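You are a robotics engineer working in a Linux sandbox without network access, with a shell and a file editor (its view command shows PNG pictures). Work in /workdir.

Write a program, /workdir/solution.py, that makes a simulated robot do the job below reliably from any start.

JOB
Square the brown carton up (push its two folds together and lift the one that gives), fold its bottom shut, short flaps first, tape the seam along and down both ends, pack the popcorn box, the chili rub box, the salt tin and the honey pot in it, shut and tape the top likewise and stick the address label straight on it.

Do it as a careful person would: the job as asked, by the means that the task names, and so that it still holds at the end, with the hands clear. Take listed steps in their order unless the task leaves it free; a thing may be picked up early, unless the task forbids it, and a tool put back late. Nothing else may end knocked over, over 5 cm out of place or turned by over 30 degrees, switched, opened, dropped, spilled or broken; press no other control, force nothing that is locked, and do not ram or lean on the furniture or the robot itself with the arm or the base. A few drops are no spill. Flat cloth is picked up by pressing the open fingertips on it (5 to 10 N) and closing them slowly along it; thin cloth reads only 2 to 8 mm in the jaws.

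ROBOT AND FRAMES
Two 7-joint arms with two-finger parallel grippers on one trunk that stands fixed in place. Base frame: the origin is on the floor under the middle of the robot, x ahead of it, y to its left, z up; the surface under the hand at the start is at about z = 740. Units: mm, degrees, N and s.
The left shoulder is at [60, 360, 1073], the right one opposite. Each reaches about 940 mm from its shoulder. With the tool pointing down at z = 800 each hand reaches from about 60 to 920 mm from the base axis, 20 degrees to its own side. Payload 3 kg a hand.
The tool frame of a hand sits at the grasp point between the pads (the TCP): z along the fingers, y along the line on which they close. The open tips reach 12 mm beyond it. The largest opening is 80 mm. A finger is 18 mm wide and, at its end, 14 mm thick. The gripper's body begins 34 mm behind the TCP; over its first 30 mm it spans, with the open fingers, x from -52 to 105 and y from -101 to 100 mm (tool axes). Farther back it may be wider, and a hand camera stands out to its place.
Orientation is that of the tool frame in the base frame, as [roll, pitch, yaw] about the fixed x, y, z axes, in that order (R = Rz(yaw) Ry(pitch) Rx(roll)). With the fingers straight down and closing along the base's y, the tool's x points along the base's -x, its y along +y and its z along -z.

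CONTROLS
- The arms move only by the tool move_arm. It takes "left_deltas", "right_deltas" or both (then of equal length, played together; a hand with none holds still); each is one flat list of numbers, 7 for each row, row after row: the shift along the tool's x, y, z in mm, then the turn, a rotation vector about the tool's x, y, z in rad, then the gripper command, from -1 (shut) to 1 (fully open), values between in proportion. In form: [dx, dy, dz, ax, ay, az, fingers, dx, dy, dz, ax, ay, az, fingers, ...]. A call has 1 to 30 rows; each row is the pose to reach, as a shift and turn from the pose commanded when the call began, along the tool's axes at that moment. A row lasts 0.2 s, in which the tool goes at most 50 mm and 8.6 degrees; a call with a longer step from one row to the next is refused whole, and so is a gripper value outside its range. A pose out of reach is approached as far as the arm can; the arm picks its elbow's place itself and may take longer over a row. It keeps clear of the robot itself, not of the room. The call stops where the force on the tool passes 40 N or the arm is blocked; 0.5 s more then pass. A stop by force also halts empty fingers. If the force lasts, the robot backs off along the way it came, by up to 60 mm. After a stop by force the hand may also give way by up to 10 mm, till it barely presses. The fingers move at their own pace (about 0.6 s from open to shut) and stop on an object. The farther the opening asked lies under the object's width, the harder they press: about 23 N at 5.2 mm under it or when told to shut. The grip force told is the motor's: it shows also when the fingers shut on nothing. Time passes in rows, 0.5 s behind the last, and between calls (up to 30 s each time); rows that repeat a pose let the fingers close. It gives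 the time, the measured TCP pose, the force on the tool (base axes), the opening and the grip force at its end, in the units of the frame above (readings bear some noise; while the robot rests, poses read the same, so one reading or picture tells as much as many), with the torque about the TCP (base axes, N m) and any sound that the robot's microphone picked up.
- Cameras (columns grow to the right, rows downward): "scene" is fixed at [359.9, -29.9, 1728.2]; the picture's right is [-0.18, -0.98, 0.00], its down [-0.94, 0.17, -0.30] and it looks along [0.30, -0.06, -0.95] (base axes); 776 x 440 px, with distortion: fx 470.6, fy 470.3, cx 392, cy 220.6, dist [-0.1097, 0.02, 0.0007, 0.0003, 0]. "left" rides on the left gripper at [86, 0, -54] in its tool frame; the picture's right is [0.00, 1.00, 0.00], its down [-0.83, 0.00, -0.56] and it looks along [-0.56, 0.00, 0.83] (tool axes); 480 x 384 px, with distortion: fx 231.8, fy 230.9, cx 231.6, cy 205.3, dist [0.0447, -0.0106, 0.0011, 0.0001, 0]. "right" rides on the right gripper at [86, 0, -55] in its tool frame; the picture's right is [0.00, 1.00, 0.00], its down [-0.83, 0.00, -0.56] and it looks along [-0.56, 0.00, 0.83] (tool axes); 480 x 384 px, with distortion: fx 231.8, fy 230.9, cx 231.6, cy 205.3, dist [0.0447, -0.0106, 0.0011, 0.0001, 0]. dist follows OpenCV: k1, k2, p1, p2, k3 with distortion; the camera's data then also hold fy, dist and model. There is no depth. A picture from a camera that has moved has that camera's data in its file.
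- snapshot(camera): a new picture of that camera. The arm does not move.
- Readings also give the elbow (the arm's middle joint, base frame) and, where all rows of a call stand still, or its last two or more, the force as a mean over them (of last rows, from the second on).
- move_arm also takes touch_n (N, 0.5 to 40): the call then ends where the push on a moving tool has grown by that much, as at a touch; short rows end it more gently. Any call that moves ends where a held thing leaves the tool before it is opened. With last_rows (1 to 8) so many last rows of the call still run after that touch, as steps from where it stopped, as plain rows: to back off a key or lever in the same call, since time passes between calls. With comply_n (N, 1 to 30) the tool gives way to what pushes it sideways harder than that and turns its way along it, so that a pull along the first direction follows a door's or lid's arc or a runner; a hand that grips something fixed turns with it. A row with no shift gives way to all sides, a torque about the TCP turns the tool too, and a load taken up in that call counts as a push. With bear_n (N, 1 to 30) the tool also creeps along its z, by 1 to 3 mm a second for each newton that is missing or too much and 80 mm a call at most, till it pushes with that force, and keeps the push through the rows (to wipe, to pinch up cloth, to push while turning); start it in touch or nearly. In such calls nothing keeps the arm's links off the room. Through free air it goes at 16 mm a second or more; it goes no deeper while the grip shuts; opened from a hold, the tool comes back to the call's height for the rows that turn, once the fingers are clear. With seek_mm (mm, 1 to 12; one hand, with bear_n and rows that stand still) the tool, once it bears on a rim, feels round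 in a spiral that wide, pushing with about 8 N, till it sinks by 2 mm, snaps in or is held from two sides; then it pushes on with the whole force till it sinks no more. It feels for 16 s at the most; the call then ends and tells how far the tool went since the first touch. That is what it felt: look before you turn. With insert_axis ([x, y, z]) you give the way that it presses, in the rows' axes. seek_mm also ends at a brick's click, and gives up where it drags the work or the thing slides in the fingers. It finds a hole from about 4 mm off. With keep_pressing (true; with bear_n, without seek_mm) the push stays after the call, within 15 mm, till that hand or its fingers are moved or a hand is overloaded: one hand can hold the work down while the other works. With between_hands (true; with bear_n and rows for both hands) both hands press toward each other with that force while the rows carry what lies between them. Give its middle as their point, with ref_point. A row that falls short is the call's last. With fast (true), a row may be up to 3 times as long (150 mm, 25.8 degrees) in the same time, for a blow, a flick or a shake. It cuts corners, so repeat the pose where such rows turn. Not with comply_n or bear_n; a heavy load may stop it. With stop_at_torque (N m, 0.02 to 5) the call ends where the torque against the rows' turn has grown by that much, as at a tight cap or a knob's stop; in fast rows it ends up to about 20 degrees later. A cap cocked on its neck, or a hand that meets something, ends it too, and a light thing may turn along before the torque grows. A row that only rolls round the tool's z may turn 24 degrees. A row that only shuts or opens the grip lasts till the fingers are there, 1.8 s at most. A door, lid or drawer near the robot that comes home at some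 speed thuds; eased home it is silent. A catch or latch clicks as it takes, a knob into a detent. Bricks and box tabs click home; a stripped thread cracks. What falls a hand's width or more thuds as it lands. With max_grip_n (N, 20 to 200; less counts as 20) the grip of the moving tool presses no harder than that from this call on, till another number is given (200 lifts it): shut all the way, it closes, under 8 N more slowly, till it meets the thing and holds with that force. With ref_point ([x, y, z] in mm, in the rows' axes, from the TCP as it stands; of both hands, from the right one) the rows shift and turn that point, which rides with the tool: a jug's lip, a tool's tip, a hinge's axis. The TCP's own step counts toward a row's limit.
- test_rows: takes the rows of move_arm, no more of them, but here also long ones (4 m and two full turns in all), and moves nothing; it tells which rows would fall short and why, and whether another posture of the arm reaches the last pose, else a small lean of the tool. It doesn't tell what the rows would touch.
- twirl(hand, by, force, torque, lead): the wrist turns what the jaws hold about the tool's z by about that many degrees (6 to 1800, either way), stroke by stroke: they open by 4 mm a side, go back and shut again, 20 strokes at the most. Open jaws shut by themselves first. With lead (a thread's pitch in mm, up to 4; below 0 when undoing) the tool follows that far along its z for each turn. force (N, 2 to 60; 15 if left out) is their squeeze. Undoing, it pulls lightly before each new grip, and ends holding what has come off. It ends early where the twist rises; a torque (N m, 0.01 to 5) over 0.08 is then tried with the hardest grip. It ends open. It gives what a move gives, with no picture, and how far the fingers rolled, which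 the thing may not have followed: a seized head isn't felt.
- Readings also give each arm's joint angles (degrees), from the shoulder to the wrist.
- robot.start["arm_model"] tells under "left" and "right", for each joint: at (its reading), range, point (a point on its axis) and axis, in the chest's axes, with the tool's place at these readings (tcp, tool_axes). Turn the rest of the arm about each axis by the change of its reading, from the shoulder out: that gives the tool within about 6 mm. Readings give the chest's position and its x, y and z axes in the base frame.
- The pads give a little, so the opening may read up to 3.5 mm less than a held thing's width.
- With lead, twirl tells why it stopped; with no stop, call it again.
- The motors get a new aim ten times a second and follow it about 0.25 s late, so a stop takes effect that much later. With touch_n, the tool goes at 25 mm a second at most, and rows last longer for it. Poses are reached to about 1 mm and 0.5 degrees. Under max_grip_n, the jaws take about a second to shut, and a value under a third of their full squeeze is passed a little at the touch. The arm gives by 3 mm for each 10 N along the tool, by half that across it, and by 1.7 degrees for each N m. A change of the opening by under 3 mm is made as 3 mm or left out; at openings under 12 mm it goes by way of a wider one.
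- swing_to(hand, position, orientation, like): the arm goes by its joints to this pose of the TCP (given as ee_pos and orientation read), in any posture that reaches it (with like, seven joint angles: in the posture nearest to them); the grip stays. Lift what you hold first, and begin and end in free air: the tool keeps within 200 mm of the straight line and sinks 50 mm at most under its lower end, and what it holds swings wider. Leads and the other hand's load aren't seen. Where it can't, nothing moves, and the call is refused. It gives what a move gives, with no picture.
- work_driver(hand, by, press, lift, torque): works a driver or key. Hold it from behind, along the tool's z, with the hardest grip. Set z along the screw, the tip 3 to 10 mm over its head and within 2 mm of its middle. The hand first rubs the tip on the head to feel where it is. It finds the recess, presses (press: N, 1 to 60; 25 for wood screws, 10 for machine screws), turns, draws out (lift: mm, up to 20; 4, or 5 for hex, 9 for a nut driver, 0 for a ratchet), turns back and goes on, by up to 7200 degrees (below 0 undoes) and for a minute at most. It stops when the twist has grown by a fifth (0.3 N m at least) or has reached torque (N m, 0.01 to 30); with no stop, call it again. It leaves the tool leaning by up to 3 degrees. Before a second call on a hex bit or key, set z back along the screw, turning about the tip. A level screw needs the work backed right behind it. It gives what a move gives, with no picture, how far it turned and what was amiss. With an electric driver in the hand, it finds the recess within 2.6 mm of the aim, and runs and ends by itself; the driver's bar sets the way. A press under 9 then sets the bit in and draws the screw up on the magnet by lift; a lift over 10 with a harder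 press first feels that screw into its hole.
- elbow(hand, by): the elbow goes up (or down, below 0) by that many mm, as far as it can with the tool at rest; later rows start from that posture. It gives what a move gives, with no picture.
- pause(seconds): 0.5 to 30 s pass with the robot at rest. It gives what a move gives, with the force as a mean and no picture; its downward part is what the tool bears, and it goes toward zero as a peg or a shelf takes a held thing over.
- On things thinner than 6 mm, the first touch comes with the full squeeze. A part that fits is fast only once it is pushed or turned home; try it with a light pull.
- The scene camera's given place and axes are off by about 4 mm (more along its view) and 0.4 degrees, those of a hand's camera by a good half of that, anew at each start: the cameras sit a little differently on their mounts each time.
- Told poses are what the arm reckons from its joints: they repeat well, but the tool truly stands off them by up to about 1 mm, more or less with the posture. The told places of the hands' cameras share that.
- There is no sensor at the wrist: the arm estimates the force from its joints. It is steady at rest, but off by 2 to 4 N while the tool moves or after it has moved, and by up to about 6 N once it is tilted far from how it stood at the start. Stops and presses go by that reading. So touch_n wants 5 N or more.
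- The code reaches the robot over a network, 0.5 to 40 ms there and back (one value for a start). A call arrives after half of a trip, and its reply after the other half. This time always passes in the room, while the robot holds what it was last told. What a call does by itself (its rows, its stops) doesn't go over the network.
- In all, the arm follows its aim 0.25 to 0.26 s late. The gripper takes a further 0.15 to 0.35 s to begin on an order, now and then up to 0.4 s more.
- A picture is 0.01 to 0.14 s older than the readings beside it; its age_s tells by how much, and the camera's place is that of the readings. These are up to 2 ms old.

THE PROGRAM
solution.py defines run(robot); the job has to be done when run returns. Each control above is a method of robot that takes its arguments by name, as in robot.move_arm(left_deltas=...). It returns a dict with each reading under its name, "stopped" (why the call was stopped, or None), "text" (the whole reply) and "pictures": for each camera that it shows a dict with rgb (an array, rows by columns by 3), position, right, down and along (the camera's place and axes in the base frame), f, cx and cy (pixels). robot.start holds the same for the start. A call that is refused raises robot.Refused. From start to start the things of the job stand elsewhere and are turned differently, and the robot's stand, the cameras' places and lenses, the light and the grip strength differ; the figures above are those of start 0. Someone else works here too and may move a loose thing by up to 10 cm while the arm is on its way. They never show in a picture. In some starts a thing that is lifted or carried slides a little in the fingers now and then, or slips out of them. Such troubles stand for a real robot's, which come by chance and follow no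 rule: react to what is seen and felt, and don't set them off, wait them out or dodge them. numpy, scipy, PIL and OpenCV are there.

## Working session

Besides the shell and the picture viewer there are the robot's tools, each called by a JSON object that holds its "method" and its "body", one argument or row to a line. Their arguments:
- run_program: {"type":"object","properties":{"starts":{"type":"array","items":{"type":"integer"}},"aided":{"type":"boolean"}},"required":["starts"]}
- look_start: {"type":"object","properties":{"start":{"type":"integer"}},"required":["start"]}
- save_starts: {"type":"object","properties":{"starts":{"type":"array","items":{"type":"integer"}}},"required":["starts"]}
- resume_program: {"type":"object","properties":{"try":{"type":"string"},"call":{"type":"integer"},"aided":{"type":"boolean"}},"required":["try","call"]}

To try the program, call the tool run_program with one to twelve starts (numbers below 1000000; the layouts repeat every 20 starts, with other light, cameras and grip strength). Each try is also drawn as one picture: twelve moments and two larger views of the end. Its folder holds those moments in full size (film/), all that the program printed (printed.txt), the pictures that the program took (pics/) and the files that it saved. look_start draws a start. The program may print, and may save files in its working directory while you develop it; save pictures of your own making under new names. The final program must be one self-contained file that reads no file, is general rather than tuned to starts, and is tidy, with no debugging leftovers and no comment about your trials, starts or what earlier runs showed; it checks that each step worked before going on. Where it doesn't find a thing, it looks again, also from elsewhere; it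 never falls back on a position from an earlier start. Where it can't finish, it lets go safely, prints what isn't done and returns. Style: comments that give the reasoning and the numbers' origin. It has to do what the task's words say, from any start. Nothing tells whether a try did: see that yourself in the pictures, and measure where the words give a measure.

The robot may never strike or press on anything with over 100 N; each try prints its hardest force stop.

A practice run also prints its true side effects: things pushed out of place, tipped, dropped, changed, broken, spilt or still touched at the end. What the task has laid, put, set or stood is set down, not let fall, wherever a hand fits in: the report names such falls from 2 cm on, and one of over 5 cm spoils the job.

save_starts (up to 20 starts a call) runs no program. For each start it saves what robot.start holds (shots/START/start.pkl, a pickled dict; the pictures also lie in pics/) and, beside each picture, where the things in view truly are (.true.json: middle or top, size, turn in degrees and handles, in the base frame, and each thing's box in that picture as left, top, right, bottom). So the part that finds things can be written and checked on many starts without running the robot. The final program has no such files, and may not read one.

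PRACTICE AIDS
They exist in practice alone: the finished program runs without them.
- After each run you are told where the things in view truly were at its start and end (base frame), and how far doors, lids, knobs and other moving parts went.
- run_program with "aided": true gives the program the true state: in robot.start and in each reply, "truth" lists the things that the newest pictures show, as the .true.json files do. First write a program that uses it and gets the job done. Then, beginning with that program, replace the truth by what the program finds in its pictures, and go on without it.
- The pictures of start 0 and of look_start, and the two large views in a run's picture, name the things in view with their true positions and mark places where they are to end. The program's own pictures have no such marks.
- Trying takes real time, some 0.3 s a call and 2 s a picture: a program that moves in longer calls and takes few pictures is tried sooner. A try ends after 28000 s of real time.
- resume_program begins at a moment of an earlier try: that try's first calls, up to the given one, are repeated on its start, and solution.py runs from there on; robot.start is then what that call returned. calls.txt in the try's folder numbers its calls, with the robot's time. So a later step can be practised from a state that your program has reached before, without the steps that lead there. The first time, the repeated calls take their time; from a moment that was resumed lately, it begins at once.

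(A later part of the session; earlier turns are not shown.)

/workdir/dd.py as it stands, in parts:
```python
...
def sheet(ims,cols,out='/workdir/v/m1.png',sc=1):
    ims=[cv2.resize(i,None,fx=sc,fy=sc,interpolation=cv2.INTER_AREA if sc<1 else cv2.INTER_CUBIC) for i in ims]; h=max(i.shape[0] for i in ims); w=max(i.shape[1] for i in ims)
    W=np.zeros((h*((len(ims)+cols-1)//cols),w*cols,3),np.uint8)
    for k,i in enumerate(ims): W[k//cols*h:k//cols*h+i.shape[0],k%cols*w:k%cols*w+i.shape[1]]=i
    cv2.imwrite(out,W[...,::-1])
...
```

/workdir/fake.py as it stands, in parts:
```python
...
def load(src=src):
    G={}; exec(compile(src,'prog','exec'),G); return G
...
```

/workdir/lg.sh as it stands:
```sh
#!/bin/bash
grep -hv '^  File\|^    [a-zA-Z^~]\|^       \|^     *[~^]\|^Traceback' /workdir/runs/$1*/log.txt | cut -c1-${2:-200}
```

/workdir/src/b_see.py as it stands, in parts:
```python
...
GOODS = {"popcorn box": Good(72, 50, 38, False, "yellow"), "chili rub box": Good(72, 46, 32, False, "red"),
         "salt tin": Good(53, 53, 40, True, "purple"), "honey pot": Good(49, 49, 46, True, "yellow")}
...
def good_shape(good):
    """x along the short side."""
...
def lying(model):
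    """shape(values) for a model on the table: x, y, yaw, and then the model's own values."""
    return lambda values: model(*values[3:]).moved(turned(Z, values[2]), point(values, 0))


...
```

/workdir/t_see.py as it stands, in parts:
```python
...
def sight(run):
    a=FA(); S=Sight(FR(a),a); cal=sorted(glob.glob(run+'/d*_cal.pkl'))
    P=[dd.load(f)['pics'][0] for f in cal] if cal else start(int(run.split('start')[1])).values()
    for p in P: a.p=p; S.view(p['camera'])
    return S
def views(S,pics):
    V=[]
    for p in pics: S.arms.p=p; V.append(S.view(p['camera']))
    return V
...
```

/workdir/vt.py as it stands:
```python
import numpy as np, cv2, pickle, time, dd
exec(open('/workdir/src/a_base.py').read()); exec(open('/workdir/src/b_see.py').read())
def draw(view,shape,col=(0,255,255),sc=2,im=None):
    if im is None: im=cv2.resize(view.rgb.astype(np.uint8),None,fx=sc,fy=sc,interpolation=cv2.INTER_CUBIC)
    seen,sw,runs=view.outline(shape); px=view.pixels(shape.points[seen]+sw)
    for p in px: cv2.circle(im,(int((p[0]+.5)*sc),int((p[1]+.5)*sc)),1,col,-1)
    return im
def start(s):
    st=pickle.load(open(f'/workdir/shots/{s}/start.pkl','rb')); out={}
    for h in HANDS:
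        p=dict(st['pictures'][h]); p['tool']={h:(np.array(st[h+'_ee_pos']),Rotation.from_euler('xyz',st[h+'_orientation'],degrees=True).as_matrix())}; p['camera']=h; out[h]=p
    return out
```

{"method": "run_program", "body": {
  "starts": [41,42,43,44,46,47],
  "aided": true
}}

```text
start 41: the program ran to its end; ended at 42 s after 24 calls; force stops 0; side effects: none; picture: runs/062_start41/film.png
truly, at the start (base frame, mm): brown carton middle [680.0, -177.0, 742.0], turned -110.0 degrees; popcorn box middle [706.0, 23.0, 771.0], turned -94.0 degrees; brown carton inside top [636.0, -161.0, 818.0], turned -110.0 degrees; chili rub box middle [714.0, 129.0, 768.0], turned -94.0 degrees; salt tin middle [802.0, 19.0, 772.0], turned -94.0 degrees; honey pot middle [809.0, 119.0, 775.0], turned -94.0 degrees; address label middle [532.0, 60.0, 815.0], turned -76.0 degrees; brown carton back bottom flap middle [543.0, -287.0, 751.0], turned to 0.0 degrees (shut 90.0, open 0.0); brown carton back wall middle [628.0, -318.0, 751.0], turned to 178.0 degrees (shut 90.0, open 0.0); label feeder middle [557.0, 66.0, 777.0], turned -76.0 degrees; brown carton right bottom flap middle [534.0, -321.0, 744.0], turned to -0.0 degrees (shut 90.0, open 0.0); brown carton right wall middle [616.0, -351.0, 744.0], turned to 2.0 degrees (shut 90.0, open 0.0); brown carton back top flap middle [714.0, -349.0, 751.0], turned to 0.0 degrees (shut 90.0, open 0.0); brown carton front bottom flap middle [594.0, -146.0, 742.0], turned to 0.0 degrees (shut 90.0, open 0.0); brown carton right top flap middle [699.0, -381.0, 744.0], turned to -0.0 degrees (shut 90.0, open 0.0); brown carton left bottom flap middle [610.0, -114.0, 748.0], turned to 0.0 degrees (shut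 90.0, open 0.0)
truly, at the end (base frame, mm): brown carton middle [680.0, -177.0, 742.0], turned -110.0 degrees; popcorn box middle [706.0, 23.0, 771.0], turned -94.0 degrees; brown carton inside top [636.0, -161.0, 818.0], turned -110.0 degrees; chili rub box middle [714.0, 129.0, 768.0], turned -94.0 degrees; salt tin middle [802.0, 19.0, 772.0], turned -94.0 degrees; honey pot middle [809.0, 119.0, 775.0], turned -94.0 degrees; address label middle [532.0, 60.0, 815.0], turned -76.0 degrees; label feeder middle [557.0, 66.0, 777.0], turned -76.0 degrees; red tape gun middle [652.0, -593.0, 769.0], turned 15.0 degrees; gift board middle [758.0, 73.0, 746.0], turned -94.0 degrees; brown carton left bottom flap middle [610.0, -114.0, 748.0], turned to 0.0 degrees (shut 90.0, open 0.0); brown carton right top flap middle [699.0, -381.0, 744.0], turned to -0.0 degrees (shut 90.0, open 0.0); brown carton right wall middle [616.0, -351.0, 744.0], turned to 2.0 degrees (shut 90.0, open 0.0); brown carton left wall middle [692.0, -144.0, 748.0], turned to 2.0 degrees (shut 90.0, open 0.0); brown carton front bottom flap middle [594.0, -146.0, 742.0], turned to 0.0 degrees (shut 90.0, open 0.0); brown carton back top flap middle [714.0, -349.0, 751.0], turned to 0.0 degrees (shut 90.0, open 0.0)
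truly, parts that move: brown carton back bottom flap turns from 90 (shut) to 0 (open) degrees: 0 at the start, 0 to 0 on the way, 0 at the end; brown carton back wall turns from 90 (shut) to 0 (open) degrees: 178 at the start, 178 to 178 on the way, 178 at the end; brown carton right bottom flap turns from 90 (shut) to 0 (open) degrees: -0 at the start, -0 to -0 on the way, -0 at the end; brown carton right wall turns from 90 (shut) to 0 (open) degrees: 2 at the start, 2 to 2 on the way, 2 at the end; brown carton back top flap turns from 90 (shut) to 0 (open) degrees: 0 at the start, 0 to 0 on the way, 0 at the end; brown carton front bottom flap turns from 90 (shut) to 0 (open) degrees: 0 at the start, 0 to 0 on the way, 0 at the end; brown carton right top flap turns from 90 (shut) to 0 (open) degrees: -0 at the start, -0 to -0 on the way, -0 at the end; brown carton left bottom flap turns from 90 (shut) to 0 (open) degrees: 0 at the start, 0 to 0 on the way, 0 at the end
EXC Trouble('the move was stopped: out of reach') ['guard:1082', 'let_go2:87']

start 42: the program ran to its end; ended at 131 s after 88 calls; force stops 0; side effects: none; picture: runs/062_start42/film.png
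truly, at the start (base frame, mm): brown carton middle [612.0, -204.0, 742.0], turned -107.0 degrees; popcorn box middle [711.0, 33.0, 771.0], turned -91.0 degrees; brown carton inside top [567.0, -190.0, 818.0], turned -107.0 degrees; chili rub box middle [712.0, 139.0, 768.0], turned -91.0 degrees; salt tin middle [807.0, 34.0, 772.0], turned -91.0 degrees; honey pot middle [808.0, 134.0, 775.0], turned -91.0 degrees; address label middle [551.0, 49.0, 815.0], turned -92.0 degrees; brown carton back wall middle [568.0, -347.0, 751.0], turned to 178.0 degrees (shut 90.0, open 0.0); brown carton right wall middle [558.0, -381.0, 744.0], turned to 2.0 degrees (shut 90.0, open 0.0); brown carton back bottom flap middle [481.0, -320.0, 751.0], turned to 0.0 degrees (shut 90.0, open 0.0); brown carton back top flap middle [655.0, -374.0, 751.0], turned to 0.0 degrees (shut 90.0, open 0.0); brown carton right bottom flap middle [474.0, -355.0, 744.0], turned to -0.0 degrees (shut 90.0, open 0.0); brown carton left wall middle [622.0, -170.0, 748.0], turned to 2.0 degrees (shut 90.0, open 0.0); brown carton front bottom flap middle [525.0, -177.0, 742.0], turned to 0.0 degrees (shut 90.0, open 0.0); brown carton front top flap middle [699.0, -230.0, 742.0], turned to 0.0 degrees (shut 90.0, open 0.0); brown carton left bottom flap middle [539.0, -145.0, 748.0], turned to 0.0 degrees (shut 90.0, open 0.0)
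truly, at the end (base frame, mm): brown carton middle [612.0, -204.0, 742.0], turned -107.0 degrees; popcorn box middle [712.0, 33.0, 771.0], turned -91.0 degrees; brown carton inside top [567.0, -190.0, 818.0], turned -107.0 degrees; chili rub box middle [712.0, 139.0, 768.0], turned -91.0 degrees; salt tin middle [807.0, 34.0, 772.0], turned -91.0 degrees; honey pot middle [808.0, 134.0, 775.0], turned -91.0 degrees; address label middle [551.0, 49.0, 815.0], turned -92.0 degrees; brown carton back top flap middle [655.0, -374.0, 751.0], turned to 0.0 degrees (shut 90.0, open 0.0); brown carton left wall middle [622.0, -170.0, 748.0], turned to 2.0 degrees (shut 90.0, open 0.0); brown carton back wall middle [568.0, -347.0, 751.0], turned to 178.0 degrees (shut 90.0, open 0.0); brown carton left top flap middle [706.0, -196.0, 748.0], turned to 0.0 degrees (shut 90.0, open 0.0); brown carton right wall middle [558.0, -381.0, 744.0], turned to 2.0 degrees (shut 90.0, open 0.0); brown carton left bottom flap middle [539.0, -145.0, 748.0], turned to 0.0 degrees (shut 90.0, open 0.0); brown carton front top flap middle [699.0, -230.0, 742.0], turned to 0.0 degrees (shut 90.0, open 0.0); red tape gun middle [654.0, -569.0, 769.0], turned -6.0 degrees; brown carton front bottom flap middle [525.0, -177.0, 742.0], turned to 0.0 degrees (shut 90.0, open 0.0)
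truly, parts that move: brown carton back wall turns from 90 (shut) to 0 (open) degrees: 178 at the start, 178 to 178 on the way, 178 at the end; brown carton right wall turns from 90 (shut) to 0 (open) degrees: 2 at the start, 2 to 2 on the way, 2 at the end; brown carton back bottom flap turns from 90 (shut) to 0 (open) degrees: 0 at the start, 0 to 0 on the way, 0 at the end; brown carton back top flap turns from 90 (shut) to 0 (open) degrees: 0 at the start, 0 to 0 on the way, 0 at the end; brown carton right bottom flap turns from 90 (shut) to 0 (open) degrees: -0 at the start, -0 to -0 on the way, -0 at the end; brown carton left wall turns from 90 (shut) to 0 (open) degrees: 2 at the start, 2 to 2 on the way, 2 at the end; brown carton front bottom flap turns from 90 (shut) to 0 (open) degrees: 0 at the start, 0 to 0 on the way, 0 at the end; brown carton front top flap turns from 90 (shut) to 0 (open) degrees: 0 at the start, 0 to 0 on the way, 0 at the end

start 43: the program ran to its end; ended at 45 s after 24 calls; force stops 0; side effects: none; picture: runs/062_start43/film.png
truly, at the start (base frame, mm): brown carton middle [612.0, -211.0, 742.0], turned -81.0 degrees; popcorn box middle [699.0, 35.0, 771.0], turned -89.0 degrees; brown carton inside top [565.0, -218.0, 818.0], turned -81.0 degrees; chili rub box middle [698.0, 141.0, 768.0], turned -89.0 degrees; salt tin middle [795.0, 39.0, 772.0], turned -89.0 degrees; honey pot middle [794.0, 139.0, 775.0], turned -89.0 degrees; address label middle [520.0, 43.0, 815.0], turned -74.0 degrees; label feeder middle [545.0, 50.0, 777.0], turned -74.0 degrees; brown carton back bottom flap middle [546.0, -373.0, 751.0], turned to 0.0 degrees (shut 90.0, open 0.0); brown carton front bottom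 flap middle [522.0, -226.0, 742.0], turned to 0.0 degrees (shut 90.0, open 0.0); brown carton left bottom flap middle [520.0, -190.0, 748.0], turned to 0.0 degrees (shut 90.0, open 0.0); brown carton back wall middle [636.0, -358.0, 751.0], turned to 178.0 degrees (shut 90.0, open 0.0); brown carton left wall middle [606.0, -176.0, 748.0], turned to 2.0 degrees (shut 90.0, open 0.0); gift board middle [747.0, 88.0, 746.0], turned -89.0 degrees; brown carton left top flap middle [692.0, -162.0, 748.0], turned to 0.0 degrees (shut 90.0, open 0.0); brown carton back top flap middle [726.0, -343.0, 751.0], turned to 0.0 degrees (shut 90.0, open 0.0)
truly, at the end (base frame, mm): brown carton middle [612.0, -211.0, 742.0], turned -81.0 degrees; popcorn box middle [699.0, 35.0, 771.0], turned -89.0 degrees; brown carton inside top [565.0, -218.0, 818.0], turned -81.0 degrees; chili rub box middle [698.0, 141.0, 768.0], turned -89.0 degrees; salt tin middle [795.0, 39.0, 772.0], turned -89.0 degrees; honey pot middle [794.0, 139.0, 775.0], turned -89.0 degrees; address label middle [520.0, 43.0, 815.0], turned -74.0 degrees; label feeder middle [545.0, 50.0, 777.0], turned -74.0 degrees; gift board middle [747.0, 88.0, 746.0], turned -89.0 degrees; red tape gun middle [657.0, -570.0, 769.0], turned -20.0 degrees; brown carton right bottom flap middle [556.0, -407.0, 744.0], turned to -0.0 degrees (shut 90.0, open 0.0); brown carton right wall middle [642.0, -393.0, 744.0], turned to 2.0 degrees (shut 90.0, open 0.0); brown carton back bottom flap middle [546.0, -373.0, 751.0], turned to 0.0 degrees (shut 90.0, open 0.0); brown carton back wall middle [636.0, -358.0, 751.0], turned to 178.0 degrees (shut 90.0, open 0.0); brown carton right top flap middle [728.0, -379.0,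 744.0], turned to -0.0 degrees (shut 90.0, open 0.0); brown carton left top flap middle [692.0, -162.0, 748.0], turned to 0.0 degrees (shut 90.0, open 0.0)
truly, parts that move: brown carton back bottom flap turns from 90 (shut) to 0 (open) degrees: 0 at the start, 0 to 0 on the way, 0 at the end; brown carton front bottom flap turns from 90 (shut) to 0 (open) degrees: 0 at the start, 0 to 0 on the way, 0 at the end; brown carton left bottom flap turns from 90 (shut) to 0 (open) degrees: 0 at the start, 0 to 0 on the way, 0 at the end; brown carton back wall turns from 90 (shut) to 0 (open) degrees: 178 at the start, 178 to 178 on the way, 178 at the end; brown carton left wall turns from 90 (shut) to 0 (open) degrees: 2 at the start, 2 to 2 on the way, 2 at the end; brown carton left top flap turns from 90 (shut) to 0 (open) degrees: 0 at the start, 0 to 0 on the way, 0 at the end; brown carton back top flap turns from 90 (shut) to 0 (open) degrees: 0 at the start, 0 to 0 on the way, 0 at the end; brown carton right bottom flap turns from 90 (shut) to 0 (open) degrees: -0 at the start, -0 to -0 on the way, -0 at the end
EXC Trouble('the move was stopped: out of reach') ['guard:1082', 'let_go2:87']

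start 44: the program ran to its end; ended at 45 s after 24 calls; force stops 0; side effects: none; picture: runs/062_start44/film.png
truly, at the start (base frame, mm): brown carton middle [614.0, -172.0, 742.0], turned -104.0 degrees; popcorn box middle [706.0, 43.0, 771.0], turned -97.0 degrees; brown carton inside top [568.0, -160.0, 818.0], turned -104.0 degrees; chili rub box middle [718.0, 148.0, 768.0], turned -97.0 degrees; salt tin middle [801.0, 34.0, 772.0], turned -97.0 degrees; honey pot middle [813.0, 134.0, 775.0], turned -97.0 degrees; address label middle [523.0, 71.0, 815.0], turned -88.0 degrees; label feeder middle [548.0, 71.0, 777.0], turned -88.0 degrees; brown carton back bottom flap middle [488.0, -294.0, 751.0], turned to 0.0 degrees (shut 90.0, open 0.0); brown carton front bottom flap middle [525.0, -149.0, 742.0], turned to 0.0 degrees (shut 90.0, open 0.0); brown carton left bottom flap middle [538.0, -116.0, 748.0], turned to 0.0 degrees (shut 90.0, open 0.0); brown carton back wall middle [576.0, -317.0, 751.0], turned to 178.0 degrees (shut 90.0, open 0.0); brown carton right bottom flap middle [483.0, -329.0, 744.0], turned to -0.0 degrees (shut 90.0, open 0.0); brown carton left wall middle [622.0, -138.0, 748.0], turned to 2.0 degrees (shut 90.0, open 0.0); brown carton right wall middle [568.0, -351.0, 744.0], turned to 2.0 degrees (shut 90.0, open 0.0); gift board middle [760.0, 90.0, 746.0], turned -97.0 degrees
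truly, at the end (base frame, mm): brown carton middle [614.0, -172.0, 742.0], turned -104.0 degrees; popcorn box middle [706.0, 43.0, 771.0], turned -97.0 degrees; brown carton inside top [568.0, -160.0, 818.0], turned -104.0 degrees; chili rub box middle [718.0, 148.0, 768.0], turned -97.0 degrees; salt tin middle [801.0, 34.0, 772.0], turned -97.0 degrees; honey pot middle [813.0, 134.0, 775.0], turned -97.0 degrees; address label middle [523.0, 71.0, 815.0], turned -88.0 degrees; label feeder middle [548.0, 71.0, 777.0], turned -88.0 degrees; gift board middle [760.0, 90.0, 746.0], turned -97.0 degrees; red tape gun middle [663.0, -536.0, 769.0], turned -16.0 degrees; brown carton left bottom flap middle [538.0, -116.0, 748.0], turned to 0.0 degrees (shut 90.0, open 0.0); brown carton left wall middle [622.0, -138.0, 748.0], turned to 2.0 degrees (shut 90.0, open 0.0); brown carton right top flap middle [652.0, -373.0, 744.0], turned to -0.0 degrees (shut 90.0, open 0.0); brown carton right wall middle [568.0, -351.0, 744.0], turned to 2.0 degrees (shut 90.0, open 0.0); brown carton left top flap middle [707.0, -159.0, 748.0], turned to 0.0 degrees (shut 90.0, open 0.0); brown carton back top flap middle [665.0, -340.0, 751.0], turned to 0.0 degrees (shut 90.0, open 0.0)
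truly, parts that move: brown carton back bottom flap turns from 90 (shut) to 0 (open) degrees: 0 at the start, 0 to 0 on the way, 0 at the end; brown carton front bottom flap turns from 90 (shut) to 0 (open) degrees: 0 at the start, 0 to 0 on the way, 0 at the end; brown carton left bottom flap turns from 90 (shut) to 0 (open) degrees: 0 at the start, 0 to 0 on the way, 0 at the end; brown carton back wall turns from 90 (shut) to 0 (open) degrees: 178 at the start, 178 to 178 on the way, 178 at the end; brown carton right bottom flap turns from 90 (shut) to 0 (open) degrees: -0 at the start, -0 to -0 on the way, -0 at the end; brown carton left wall turns from 90 (shut) to 0 (open) degrees: 2 at the start, 2 to 2 on the way, 2 at the end; brown carton right wall turns from 90 (shut) to 0 (open) degrees: 2 at the start, 2 to 2 on the way, 2 at the end; brown carton right top flap turns from 90 (shut) to 0 (open) degrees: -0 at the start, -0 to -0 on the way, -0 at the end
EXC Trouble('the move was stopped: out of reach') ['guard:1082', 'let_go2:87']

start 46: the program ran to its end; ended at 55 s after 39 calls; force stops 0; side effects: none; picture: runs/062_start46/film.png
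truly, at the start (base frame, mm): brown carton middle [645.0, -200.0, 742.0], turned -74.0 degrees; popcorn box middle [686.0, 33.0, 771.0], turned -101.0 degrees; brown carton inside top [600.0, -213.0, 818.0], turned -74.0 degrees; chili rub box middle [706.0, 137.0, 768.0], turned -101.0 degrees; salt tin middle [781.0, 18.0, 772.0], turned -101.0 degrees; honey pot middle [800.0, 116.0, 775.0], turned -101.0 degrees; address label middle [513.0, 78.0, 815.0], turned -90.0 degrees; label feeder middle [539.0, 78.0, 777.0], turned -90.0 degrees; brown carton back bottom flap middle [598.0, -369.0, 751.0], turned to 0.0 degrees (shut 90.0, open 0.0); brown carton back wall middle [686.0, -344.0, 751.0], turned to 178.0 degrees (shut 90.0, open 0.0); brown carton front bottom flap middle [557.0, -225.0, 742.0], turned to 0.0 degrees (shut 90.0, open 0.0); brown carton left bottom flap middle [551.0, -190.0, 748.0], turned to 0.0 degrees (shut 90.0, open 0.0); brown carton left wall middle [636.0, -166.0, 748.0], turned to 2.0 degrees (shut 90.0, open 0.0); gift board middle [743.0, 76.0, 746.0], turned -101.0 degrees; brown carton back top flap middle [774.0, -319.0, 751.0], turned to 0.0 degrees (shut 90.0, open 0.0); brown carton front top flap middle [733.0, -175.0, 742.0], turned to 0.0 degrees (shut 90.0, open 0.0)
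truly, at the end (base frame, mm): brown carton middle [645.0, -200.0, 742.0], turned -74.0 degrees; popcorn box middle [686.0, 33.0, 771.0], turned -101.0 degrees; brown carton inside top [600.0, -213.0, 818.0], turned -74.0 degrees; chili rub box middle [706.0, 137.0, 768.0], turned -101.0 degrees; salt tin middle [781.0, 18.0, 772.0], turned -101.0 degrees; honey pot middle [800.0, 116.0, 775.0], turned -101.0 degrees; address label middle [513.0, 78.0, 815.0], turned -90.0 degrees; label feeder middle [539.0, 78.0, 777.0], turned -90.0 degrees; gift board middle [743.0, 76.0, 746.0], turned -101.0 degrees; red tape gun middle [650.0, -590.0, 769.0], turned 4.0 degrees
truly, parts that move: brown carton back bottom flap turns from 90 (shut) to 0 (open) degrees: 0 at the start, 0 to 0 on the way, 0 at the end; brown carton back wall turns from 90 (shut) to 0 (open) degrees: 178 at the start, 178 to 178 on the way, 178 at the end; brown carton front bottom flap turns from 90 (shut) to 0 (open) degrees: 0 at the start, 0 to 0 on the way, 0 at the end; brown carton left bottom flap turns from 90 (shut) to 0 (open) degrees: 0 at the start, 0 to 0 on the way, 0 at the end; brown carton left wall turns from 90 (shut) to 0 (open) degrees: 2 at the start, 2 to 2 on the way, 2 at the end; brown carton back top flap turns from 90 (shut) to 0 (open) degrees: 0 at the start, 0 to 0 on the way, 0 at the end; brown carton front top flap turns from 90 (shut) to 0 (open) degrees: 0 at the start, 0 to 0 on the way, 0 at the end; brown carton right bottom flap turns from 90 (shut) to 0 (open) degrees: -0 at the start, -0 to -0 on the way, -0 at the end
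EXC Trouble('the move was stopped: out of reach') ['guard:1082', 'let_go2:87']

start 47: the program ran to its end; ended at 49 s after 31 calls; force stops 0; side effects: none; picture: runs/062_start47/film.png
truly, at the start (base frame, mm): brown carton middle [670.0, -190.0, 742.0], turned -100.0 degrees; popcorn box middle [705.0, 12.0, 771.0], turned -95.0 degrees; brown carton inside top [624.0, -182.0, 818.0], turned -100.0 degrees; chili rub box middle [714.0, 118.0, 768.0], turned -95.0 degrees; salt tin middle [801.0, 6.0, 772.0], turned -95.0 degrees; honey pot middle [810.0, 106.0, 775.0], turned -95.0 degrees; address label middle [537.0, 69.0, 815.0], turned -103.0 degrees; brown carton back bottom flap middle [554.0, -322.0, 751.0], turned to 0.0 degrees (shut 90.0, open 0.0); label feeder middle [562.0, 63.0, 777.0], turned -103.0 degrees; brown carton front bottom flap middle [580.0, -175.0, 742.0], turned to 0.0 degrees (shut 90.0, open 0.0); brown carton left bottom flap middle [590.0, -141.0, 748.0], turned to 0.0 degrees (shut 90.0, open 0.0); brown carton right bottom flap middle [552.0, -358.0, 744.0], turned to -0.0 degrees (shut 90.0, open 0.0); brown carton back wall middle [644.0, -338.0, 751.0], turned to 178.0 degrees (shut 90.0, open 0.0); brown carton left wall middle [676.0, -156.0, 748.0], turned to 2.0 degrees (shut 90.0, open 0.0); brown carton right wall middle [638.0, -373.0, 744.0], turned to 2.0 degrees (shut 90.0, open 0.0); brown carton back top flap middle [734.0, -354.0, 751.0], turned to 0.0 degrees (shut 90.0, open 0.0)
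truly, at the end (base frame, mm): brown carton middle [670.0, -190.0, 742.0], turned -100.0 degrees; popcorn box middle [705.0, 12.0, 771.0], turned -95.0 degrees; brown carton inside top [624.0, -182.0, 818.0], turned -100.0 degrees; chili rub box middle [714.0, 118.0, 768.0], turned -95.0 degrees; salt tin middle [801.0, 6.0, 772.0], turned -95.0 degrees; honey pot middle [810.0, 106.0, 775.0], turned -95.0 degrees; address label middle [537.0, 69.0, 815.0], turned -103.0 degrees; label feeder middle [562.0, 63.0, 777.0], turned -103.0 degrees; red tape gun middle [658.0, -566.0, 769.0], turned -7.0 degrees; gift board middle [757.0, 60.0, 746.0], turned -95.0 degrees; brown carton left bottom flap middle [590.0, -141.0, 748.0], turned to 0.0 degrees (shut 90.0, open 0.0); brown carton right wall middle [638.0, -373.0, 744.0], turned to 2.0 degrees (shut 90.0, open 0.0)
truly, parts that move: brown carton back bottom flap turns from 90 (shut) to 0 (open) degrees: 0 at the start, 0 to 0 on the way, 0 at the end; brown carton front bottom flap turns from 90 (shut) to 0 (open) degrees: 0 at the start, 0 to 0 on the way, 0 at the end; brown carton left bottom flap turns from 90 (shut) to 0 (open) degrees: 0 at the start, 0 to 0 on the way, 0 at the end; brown carton right bottom flap turns from 90 (shut) to 0 (open) degrees: -0 at the start, -0 to -0 on the way, -0 at the end; brown carton back wall turns from 90 (shut) to 0 (open) degrees: 178 at the start, 178 to 178 on the way, 178 at the end; brown carton left wall turns from 90 (shut) to 0 (open) degrees: 2 at the start, 2 to 2 on the way, 2 at the end; brown carton right wall turns from 90 (shut) to 0 (open) degrees: 2 at the start, 2 to 2 on the way, 2 at the end; brown carton back top flap turns from 90 (shut) to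 0 (open) degrees: 0 at the start, 0 to 0 on the way, 0 at the end
EXC Trouble('the move was stopped: out of reach') ['guard:1082', 'let_go2:87']
```

```bash
cd /workdir; for s in 41 42 43 46 47; do echo == $s; ./lg.sh 062_start$s 210 | grep -v '^      q' | head -24; done
```

```text
== 41
   mount right (-0.6,-2.1,1.2)
[2] d1 gun  ((617.3,-618.9),15.1) ERR (-0.7,-0.4,0.1) s0.99 p1.00
[4] d2 gun  ((618.1,-619.2),15) ERR (0.1,-0.7,0) s0.95 p1.00
   [6] gun low L (1,-0.4,0.6) R (0.8,1.2,2.1) w 80.0 60.0
      hang red tape gun w 21.9 ('(-39.3,16.7,0.6)', [537.0, -450.0, 1111.0], 95.0, 91)
      carry red tape gun w 21.9 ('(-39.3,17.4,1.2)', [559.0, -543.0, 1098.0], 0.0, 1)
   [18] look:547 STOP None ['left hand out of reach, approached as far as the arm can: row 18 (row 18: joint 7 at its end (1 is at the shoulder); short by 3.0 mm and 2.0 degrees)']
   LIMIT look:547 ['(-87,-78,82,110,85,82,119)']
TROUBLE popcorn box the move was stopped: out of reach | pose (643.2,110.6,1008.4) w 80.0 []
      after popcorn box w 80.0 ('(49.1,45.1,251.9)', [706.0, 23.0, 771.0], -94.0, 0)
     scene {'name': 'popcorn box', 'centre': [706.0, 23.0, 771.0], 'size': [72.0, 50.0, 38.0], 'yaw': -94.0, 'tilt': 0, 'foot_top_z': [752.0, 790.0]}
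LET GO Trouble('the move was stopped: out of reach')
   LIMIT let_go:1038 ['(-87,-78,82,110,85,82,119)', '(-21,6,0,114,-0,60,-110)']
   LIMIT let_go:1039 ['(-89,-84,73,110,87,93,119)', '(-21,4,0,110,-0,67,-110)']
   [23] let_go:1040 STOP None ['left hand out of reach, approached as far as the arm can: row 1 (row 1: joint 7 at its end (1 is at the shoulder); short by 9.0 mm and 0.0 degrees)']
   LIMIT let_go:1040 ['(-90,-85,70,108,88,97,119)', '(-21,4,0,110,-0,67,-110)']
EXC Trouble('the move was stopped: out of reach') ['guard:1082', 'let_go2:87', 'let_go:1040', 'shift:142', 'go:115', '<genexpr>:115', 'play2:103', 'play:135']
real 81 cpu 2
== 42
   mount right (0.8,-0.4,-5.4)
[2] d1 gun  ((612.7,-582.9),-6.3) ERR (-0.9,-1.4,-1.3) s0.97 p1.00
[4] d2 gun  ((612.4,-582.2),-6.1) ERR (-1.1,-0.7,-1.1) s0.98 p1.00
   [6] gun low L (1.6,1.3,0.3) R (0.6,-1,1.9) w 80.0 60.0
      hang red tape gun w 21.9 ('(-38.9,18,0.9)', [538.0, -450.0, 1111.0], 69.0, 91)
      carry red tape gun w 21.9 ('(-39.4,18.3,0.4)', [559.0, -542.0, 1099.0], 0.0, 1)
   mount left (0,1.5,-0.1)
[19] d6 good popcorn box None ERR ((711,33),-1) s0.67 p0.89
[21] d7 good popcorn box ((711.2,33.9),-0.5) ERR (0.2,0.9,0.5) s1.00 p0.44
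[23] d8 good popcorn box ((711.5,32.5),-0.9) ERR (0.5,-0.5,0.1) s1.00 p0.78
[26] d9 good popcorn box ((710.5,32.3),-0.6) ERR (-0.5,-0.7,0.4) s1.00 p0.78
      lifted popcorn box w 71.6 ('(4.3,-0.7,16.8)', [671.0, 33.0, 975.0], -91.0, 0)
      back popcorn box w 71.6 ('(3.9,-0.6,17)', [671.0, 33.0, 975.0], -91.0, 0)
   [33] good:1092 STOP stopped in row 9 (left hand): the force on the tool changed by as much as was asked; the commanded pose now lies on the row's line, as far along as the tool got []
[37] d12 good chili rub box ((711.8,138.5),-0.7) ERR (-0.2,-0.5,0.3) s1.00 p0.67
[39] d13 good chili rub box ((712.6,138.5),-0.5) ERR (0.6,-0.5,0.5) s0.99 p0.67
[42] d14 good chili rub box None ERR ((712,139),-1) s0.56 p0.89
TROUBLE chili rub box the chili rub box is not between the fingers | pose (727.1,138.5,780.6) w 80.0 []
      after chili rub box w 80.0 ('(-18.3,-0.3,7.3)', [712.0, 139.0, 768.0], -91.0, 0)
     scene {'name': 'chili rub box', 'centre': [712.0, 139.0, 768.0], 'size': [72.0, 46.0, 32.0], 'yaw': -91.0, 'tilt': 0, 'foot_top_z': [752.0, 784.0]}
LET GO Trouble('the chili rub box is not between the fingers')
      up chili rub box w 80.0 ('(-98.6,1.8,295.5)', [712.0, 139.0, 768.0], -91.0, 0)
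[50] d17 good salt tin ((807.3,34.3),-0.5) ERR (0.3,0.3,0.5) s1.00 p1.00
[52] d18 good salt tin ((807.6,33.3),-0.5) ERR (0.6,-0.7,0.5) s0.94 p1.00
== 43
   mount right (-2.5,-0.9,2.7)
[2] d1 gun  ((613.7,-572.3),-20.4) ERR (-1.5,-0.7,-0.4) s0.99 p1.00
[4] d2 gun  ((614.3,-572),-20.3) ERR (-0.9,-0.4,-0.3) s0.95 p1.00
   [6] gun low L (-0.1,-0.1,-1.8) R (1.8,-1.4,1.3) w 80.0 60.0
      hang red tape gun w 21.9 ('(-39.7,16.9,0.5)', [537.0, -450.0, 1110.0], 35.0, 90)
      carry red tape gun w 21.9 ('(-39.3,16.8,0.4)', [560.0, -543.0, 1099.0], 0.0, 1)
   [18] look:547 STOP None ['left hand out of reach, approached as far as the arm can: row 18 (row 18: joint 7 at its end (1 is at the shoulder); short by 4.0 mm and 3.0 degrees)']
   LIMIT look:547 ['(92,78,-98,108,85,83,119)']
TROUBLE popcorn box the move was stopped: out of reach | pose (649.4,104.3,1008.1) w 80.0 []
      after popcorn box w 80.0 ('(28.3,39.6,247.2)', [699.0, 35.0, 771.0], -89.0, 0)
     scene {'name': 'popcorn box', 'centre': [699.0, 35.0, 771.0], 'size': [72.0, 50.0, 38.0], 'yaw': -89.0, 'tilt': 0, 'foot_top_z': [752.0, 790.0]}
LET GO Trouble('the move was stopped: out of reach')
   LIMIT let_go:1038 ['(92,78,-98,108,85,83,119)', '(-16,6,-4,114,1,60,-111)']
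   LIMIT let_go:1039 ['(90,84,-107,108,88,93,119)', '(-16,4,-4,110,0,67,-110)']
   [23] let_go:1040 STOP None ['left hand out of reach, approached as far as the arm can: row 1 (row 1: joint 7 at its end (1 is at the shoulder); short by 12.0 mm and 0.0 degrees)']
   LIMIT let_go:1040 ['(89,85,-110,106,89,96,119)', '(-16,4,-4,110,0,67,-110)']
EXC Trouble('the move was stopped: out of reach') ['guard:1082', 'let_go2:87', 'let_go:1040', 'shift:142', 'go:115', '<genexpr>:115', 'play2:103', 'play:135']
real 85 cpu 2
== 46
   mount right (-1.1,-0.9,3.5)
[2] d1 gun  ((611.8,-611.8),4.4) ERR (-0.9,-0.4,-0.6) s0.97 p1.00
[4] d2 gun  ((611,-611),4.4) ERR (-1.7,0.3,-0.6) s0.95 p1.00
   [6] gun low L (-1.8,0.2,1.8) R (-0.4,0.6,-0.5) w 80.1 59.8
      hang red tape gun w 22.0 ('(-40.7,16.7,0.2)', [537.0, -450.0, 1109.0], 72.0, 90)
      carry red tape gun w 22.0 ('(-40.9,17.5,-1)', [561.0, -542.0, 1100.0], 0.0, 0)
   [18] look:547 STOP None ['left hand out of reach, approached as far as the arm can: row 18 (row 18: joint 7 at its end (1 is at the shoulder); short by 4.0 mm and 5.0 degrees)']
   LIMIT look:547 ['(91,73,-93,107,82,77,118)']
TROUBLE popcorn box the move was stopped: out of reach | pose (655.5,95.1,996.5) w 80.1 []
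      after popcorn box w 80.1 ('(13.5,43.9,231.4)', [686.0, 33.0, 771.0], -101.0, 0)
     scene {'name': 'popcorn box', 'centre': [686.0, 33.0, 771.0], 'size': [72.0, 50.0, 38.0], 'yaw': -101.0, 'tilt': 0, 'foot_top_z': [752.0, 790.0]}
LET GO Trouble('the move was stopped: out of reach')
   LIMIT let_go:1038 ['(91,73,-93,107,82,77,119)', '(-21,6,0,114,0,60,-110)']
   LIMIT let_go:1039 ['(92,77,-101,106,83,86,119)', '(-21,4,0,110,0,67,-110)']
   LIMIT let_go:1040 ['(88,84,-110,104,88,97,119)', '(-21,4,0,110,0,67,-110)']
      up popcorn box w 80.1 ('(3.5,47.6,313.7)', [686.0, 33.0, 771.0], -101.0, 0)
   [25] look:547 STOP None ['left hand out of reach, approached as far as the arm can: row 1 (row 1: joint 7 at its end (1 is at the shoulder); short by 17.0 mm and 7.0 degrees)']
   LIMIT look:547 ['(88,84,-110,104,88,97,119)']
TROUBLE chili rub box the move was stopped: out of reach | pose (646.4,98.2,1079.2) w 80.1 []
      after chili rub box w 80.1 ('(-55.1,-41,311.7)', [706.0, 137.0, 768.0], -101.0, 0)
     scene {'name': 'chili rub box', 'centre': [706.0, 137.0, 768.0], 'size': [72.0, 46.0, 32.0], 'yaw': -101.0, 'tilt': 0, 'foot_top_z': [752.0, 784.0]}
LET GO Trouble('the move was stopped: out of reach')
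   LIMIT let_go:1038 ['(88,84,-110,104,88,97,119)', '(-21,4,0,110,0,67,-110)']
   LIMIT let_go:1039 ['(85,85,-117,101,89,104,119)', '(-21,2,0,104,0,74,-110)']
== 47
   mount right (-1.3,-0.7,2)
[2] d1 gun  ((615.2,-578.1),-7.2) ERR (-1.1,-0.3,-1.2) s1.00 p1.00
[4] d2 gun  ((615.8,-578),-7) ERR (-0.5,-0.2,-1) s0.95 p1.00
   [6] gun low L (0.5,-0.5,0.2) R (1.9,0.5,2.3) w 80.0 60.1
      hang red tape gun w 21.8 ('(-39.3,17.5,0.8)', [538.0, -450.0, 1110.0], 89.0, 90)
      carry red tape gun w 22.1 ('(-39.5,17.4,0.6)', [560.0, -543.0, 1099.0], 0.0, 1)
   [18] look:547 STOP None ['left hand out of reach, approached as far as the arm can: row 18 (row 18: joint 7 at its end (1 is at the shoulder); short by 4.0 mm and 5.0 degrees)']
   LIMIT look:547 ['(91,73,-93,107,81,77,118)']
TROUBLE popcorn box the move was stopped: out of reach | pose (656.2,95.1,998.3) w 80.0 []
      after popcorn box w 80.0 ('(40.7,46.2,239.1)', [705.0, 12.0, 771.0], -95.0, 0)
     scene {'name': 'popcorn box', 'centre': [705.0, 12.0, 771.0], 'size': [72.0, 50.0, 38.0], 'yaw': -95.0, 'tilt': 0, 'foot_top_z': [752.0, 790.0]}
LET GO Trouble('the move was stopped: out of reach')
   LIMIT let_go:1038 ['(91,73,-93,106,81,77,119)', '(-16,6,-5,114,0,60,-110)']
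   LIMIT let_go:1039 ['(91,77,-102,106,83,86,118)', '(-16,4,-5,110,0,66,-110)']
   LIMIT let_go:1040 ['(86,87,-112,104,91,100,119)', '(-16,4,-5,110,0,66,-110)']
      up popcorn box w 80.0 ('(30.6,48.6,320.7)', [705.0, 12.0, 771.0], -95.0, 0)
   [25] look:547 STOP None ['left hand out of reach, approached as far as the arm can: row 1 (row 1: joint 7 at its end (1 is at the shoulder); short by 17.0 mm and 8.0 degrees)']
   LIMIT look:547 ['(86,87,-112,104,91,100,119)']
TROUBLE chili rub box the move was stopped: out of reach | pose (646.8,97.6,1080.1) w 80.0 []
      after chili rub box w 80.0 ('(-37.1,-33,316)', [714.0, 118.0, 768.0], -95.0, 0)
     scene {'name': 'chili rub box', 'centre': [714.0, 118.0, 768.0], 'size': [72.0, 46.0, 32.0], 'yaw': -95.0, 'tilt': 0, 'foot_top_z': [752.0, 784.0]}
LET GO Trouble('the move was stopped: out of reach')
   LIMIT let_go:1038 ['(86,87,-112,104,91,100,119)', '(-16,4,-5,110,0,66,-110)']
   [29] let_go:1039 STOP None ['left hand out of reach, approached as far as the arm can: row 2 (row 2: joint 7 at its end (1 is at the shoulder); short by 12.0 mm and 0.0 degrees)']
```

```bash
cd /workdir && ./lg.sh 062_start42 150 | tail -14; python - <<'E'
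from t_see import *
S=sight('runs/062_start42'); ims=[]
for n in (6,14,9,10,4,3):
    d=dd.load(glob.glob(f'runs/062_start42/d{n:03d}*')[0]); V=views(S,d['pics'])
    if d['kind']=='good':
        t=d['true']; ims.append(draw(V[0],lying(lambda:good_shape(GOODS[d['args'][0]]))(np.array([*t[0],t[1]])),sc=1.3))
    else: ims.append(cv2.resize(V[-1].rgb.astype(np.uint8),None,fx=1.3,fy=1.3))
dd.sheet(ims,3)
E
```

```text
[55] d19 good salt tin ((807,33.3),-0.5) ERR (0,-0.7,0.5) s0.84 p0.30
      lifted salt tin w 51.9 ('(-5,-0.4,15.4)', [767.0, 35.0, 973.0], -91.0, 0)
      back salt tin w 51.9 ('(-5.4,-0.6,15.1)', [766.0, 34.0, 973.0], -91.0, 0)
   [62] good:1092 STOP stopped in row 9 (left hand): the force on the tool changed by as much as was asked; the commanded pose now lies on the row's l
[66] d22 good honey pot ((807.7,135),-0.5) ERR (-0.3,1,0.5) s1.00 p1.00
[68] d23 good honey pot ((809.3,133.4),-0.5) ERR (1.3,-0.6,0.5) s1.00 p1.00
[71] d24 good honey pot ((808.3,133.3),-0.5) ERR (0.3,-0.7,0.5) s0.97 p0.70
      lifted honey pot w 48.0 ('(-4.6,-0.8,18)', [768.0, 134.0, 971.0], -91.0, 0)
      back honey pot w 48.0 ('(-4.6,-0.4,18.3)', [768.0, 132.0, 971.0], -91.0, 0)
   [78] good:1092 STOP stopped in row 9 (left hand): the force on the tool changed by as much as was asked; the commanded pose now lies on the row's l
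[82] d27 label  ((549,48.3),-1.1) ERR (-2,-0.7,0.9) s1.00 p1.00
[87] d28 sleeve  ((640.3,-99.9),-107,1.7) ERR (-3.9,-1.1,0,-0.3) s0.80
      q (32,38,10,71,3,64,-52) (-37,10,30,114,8,59,-101) aimerr ['(-0.5,-0.3,-0.8)', '(-0.4,0.2,0.2)']
real 223 cpu 11
```

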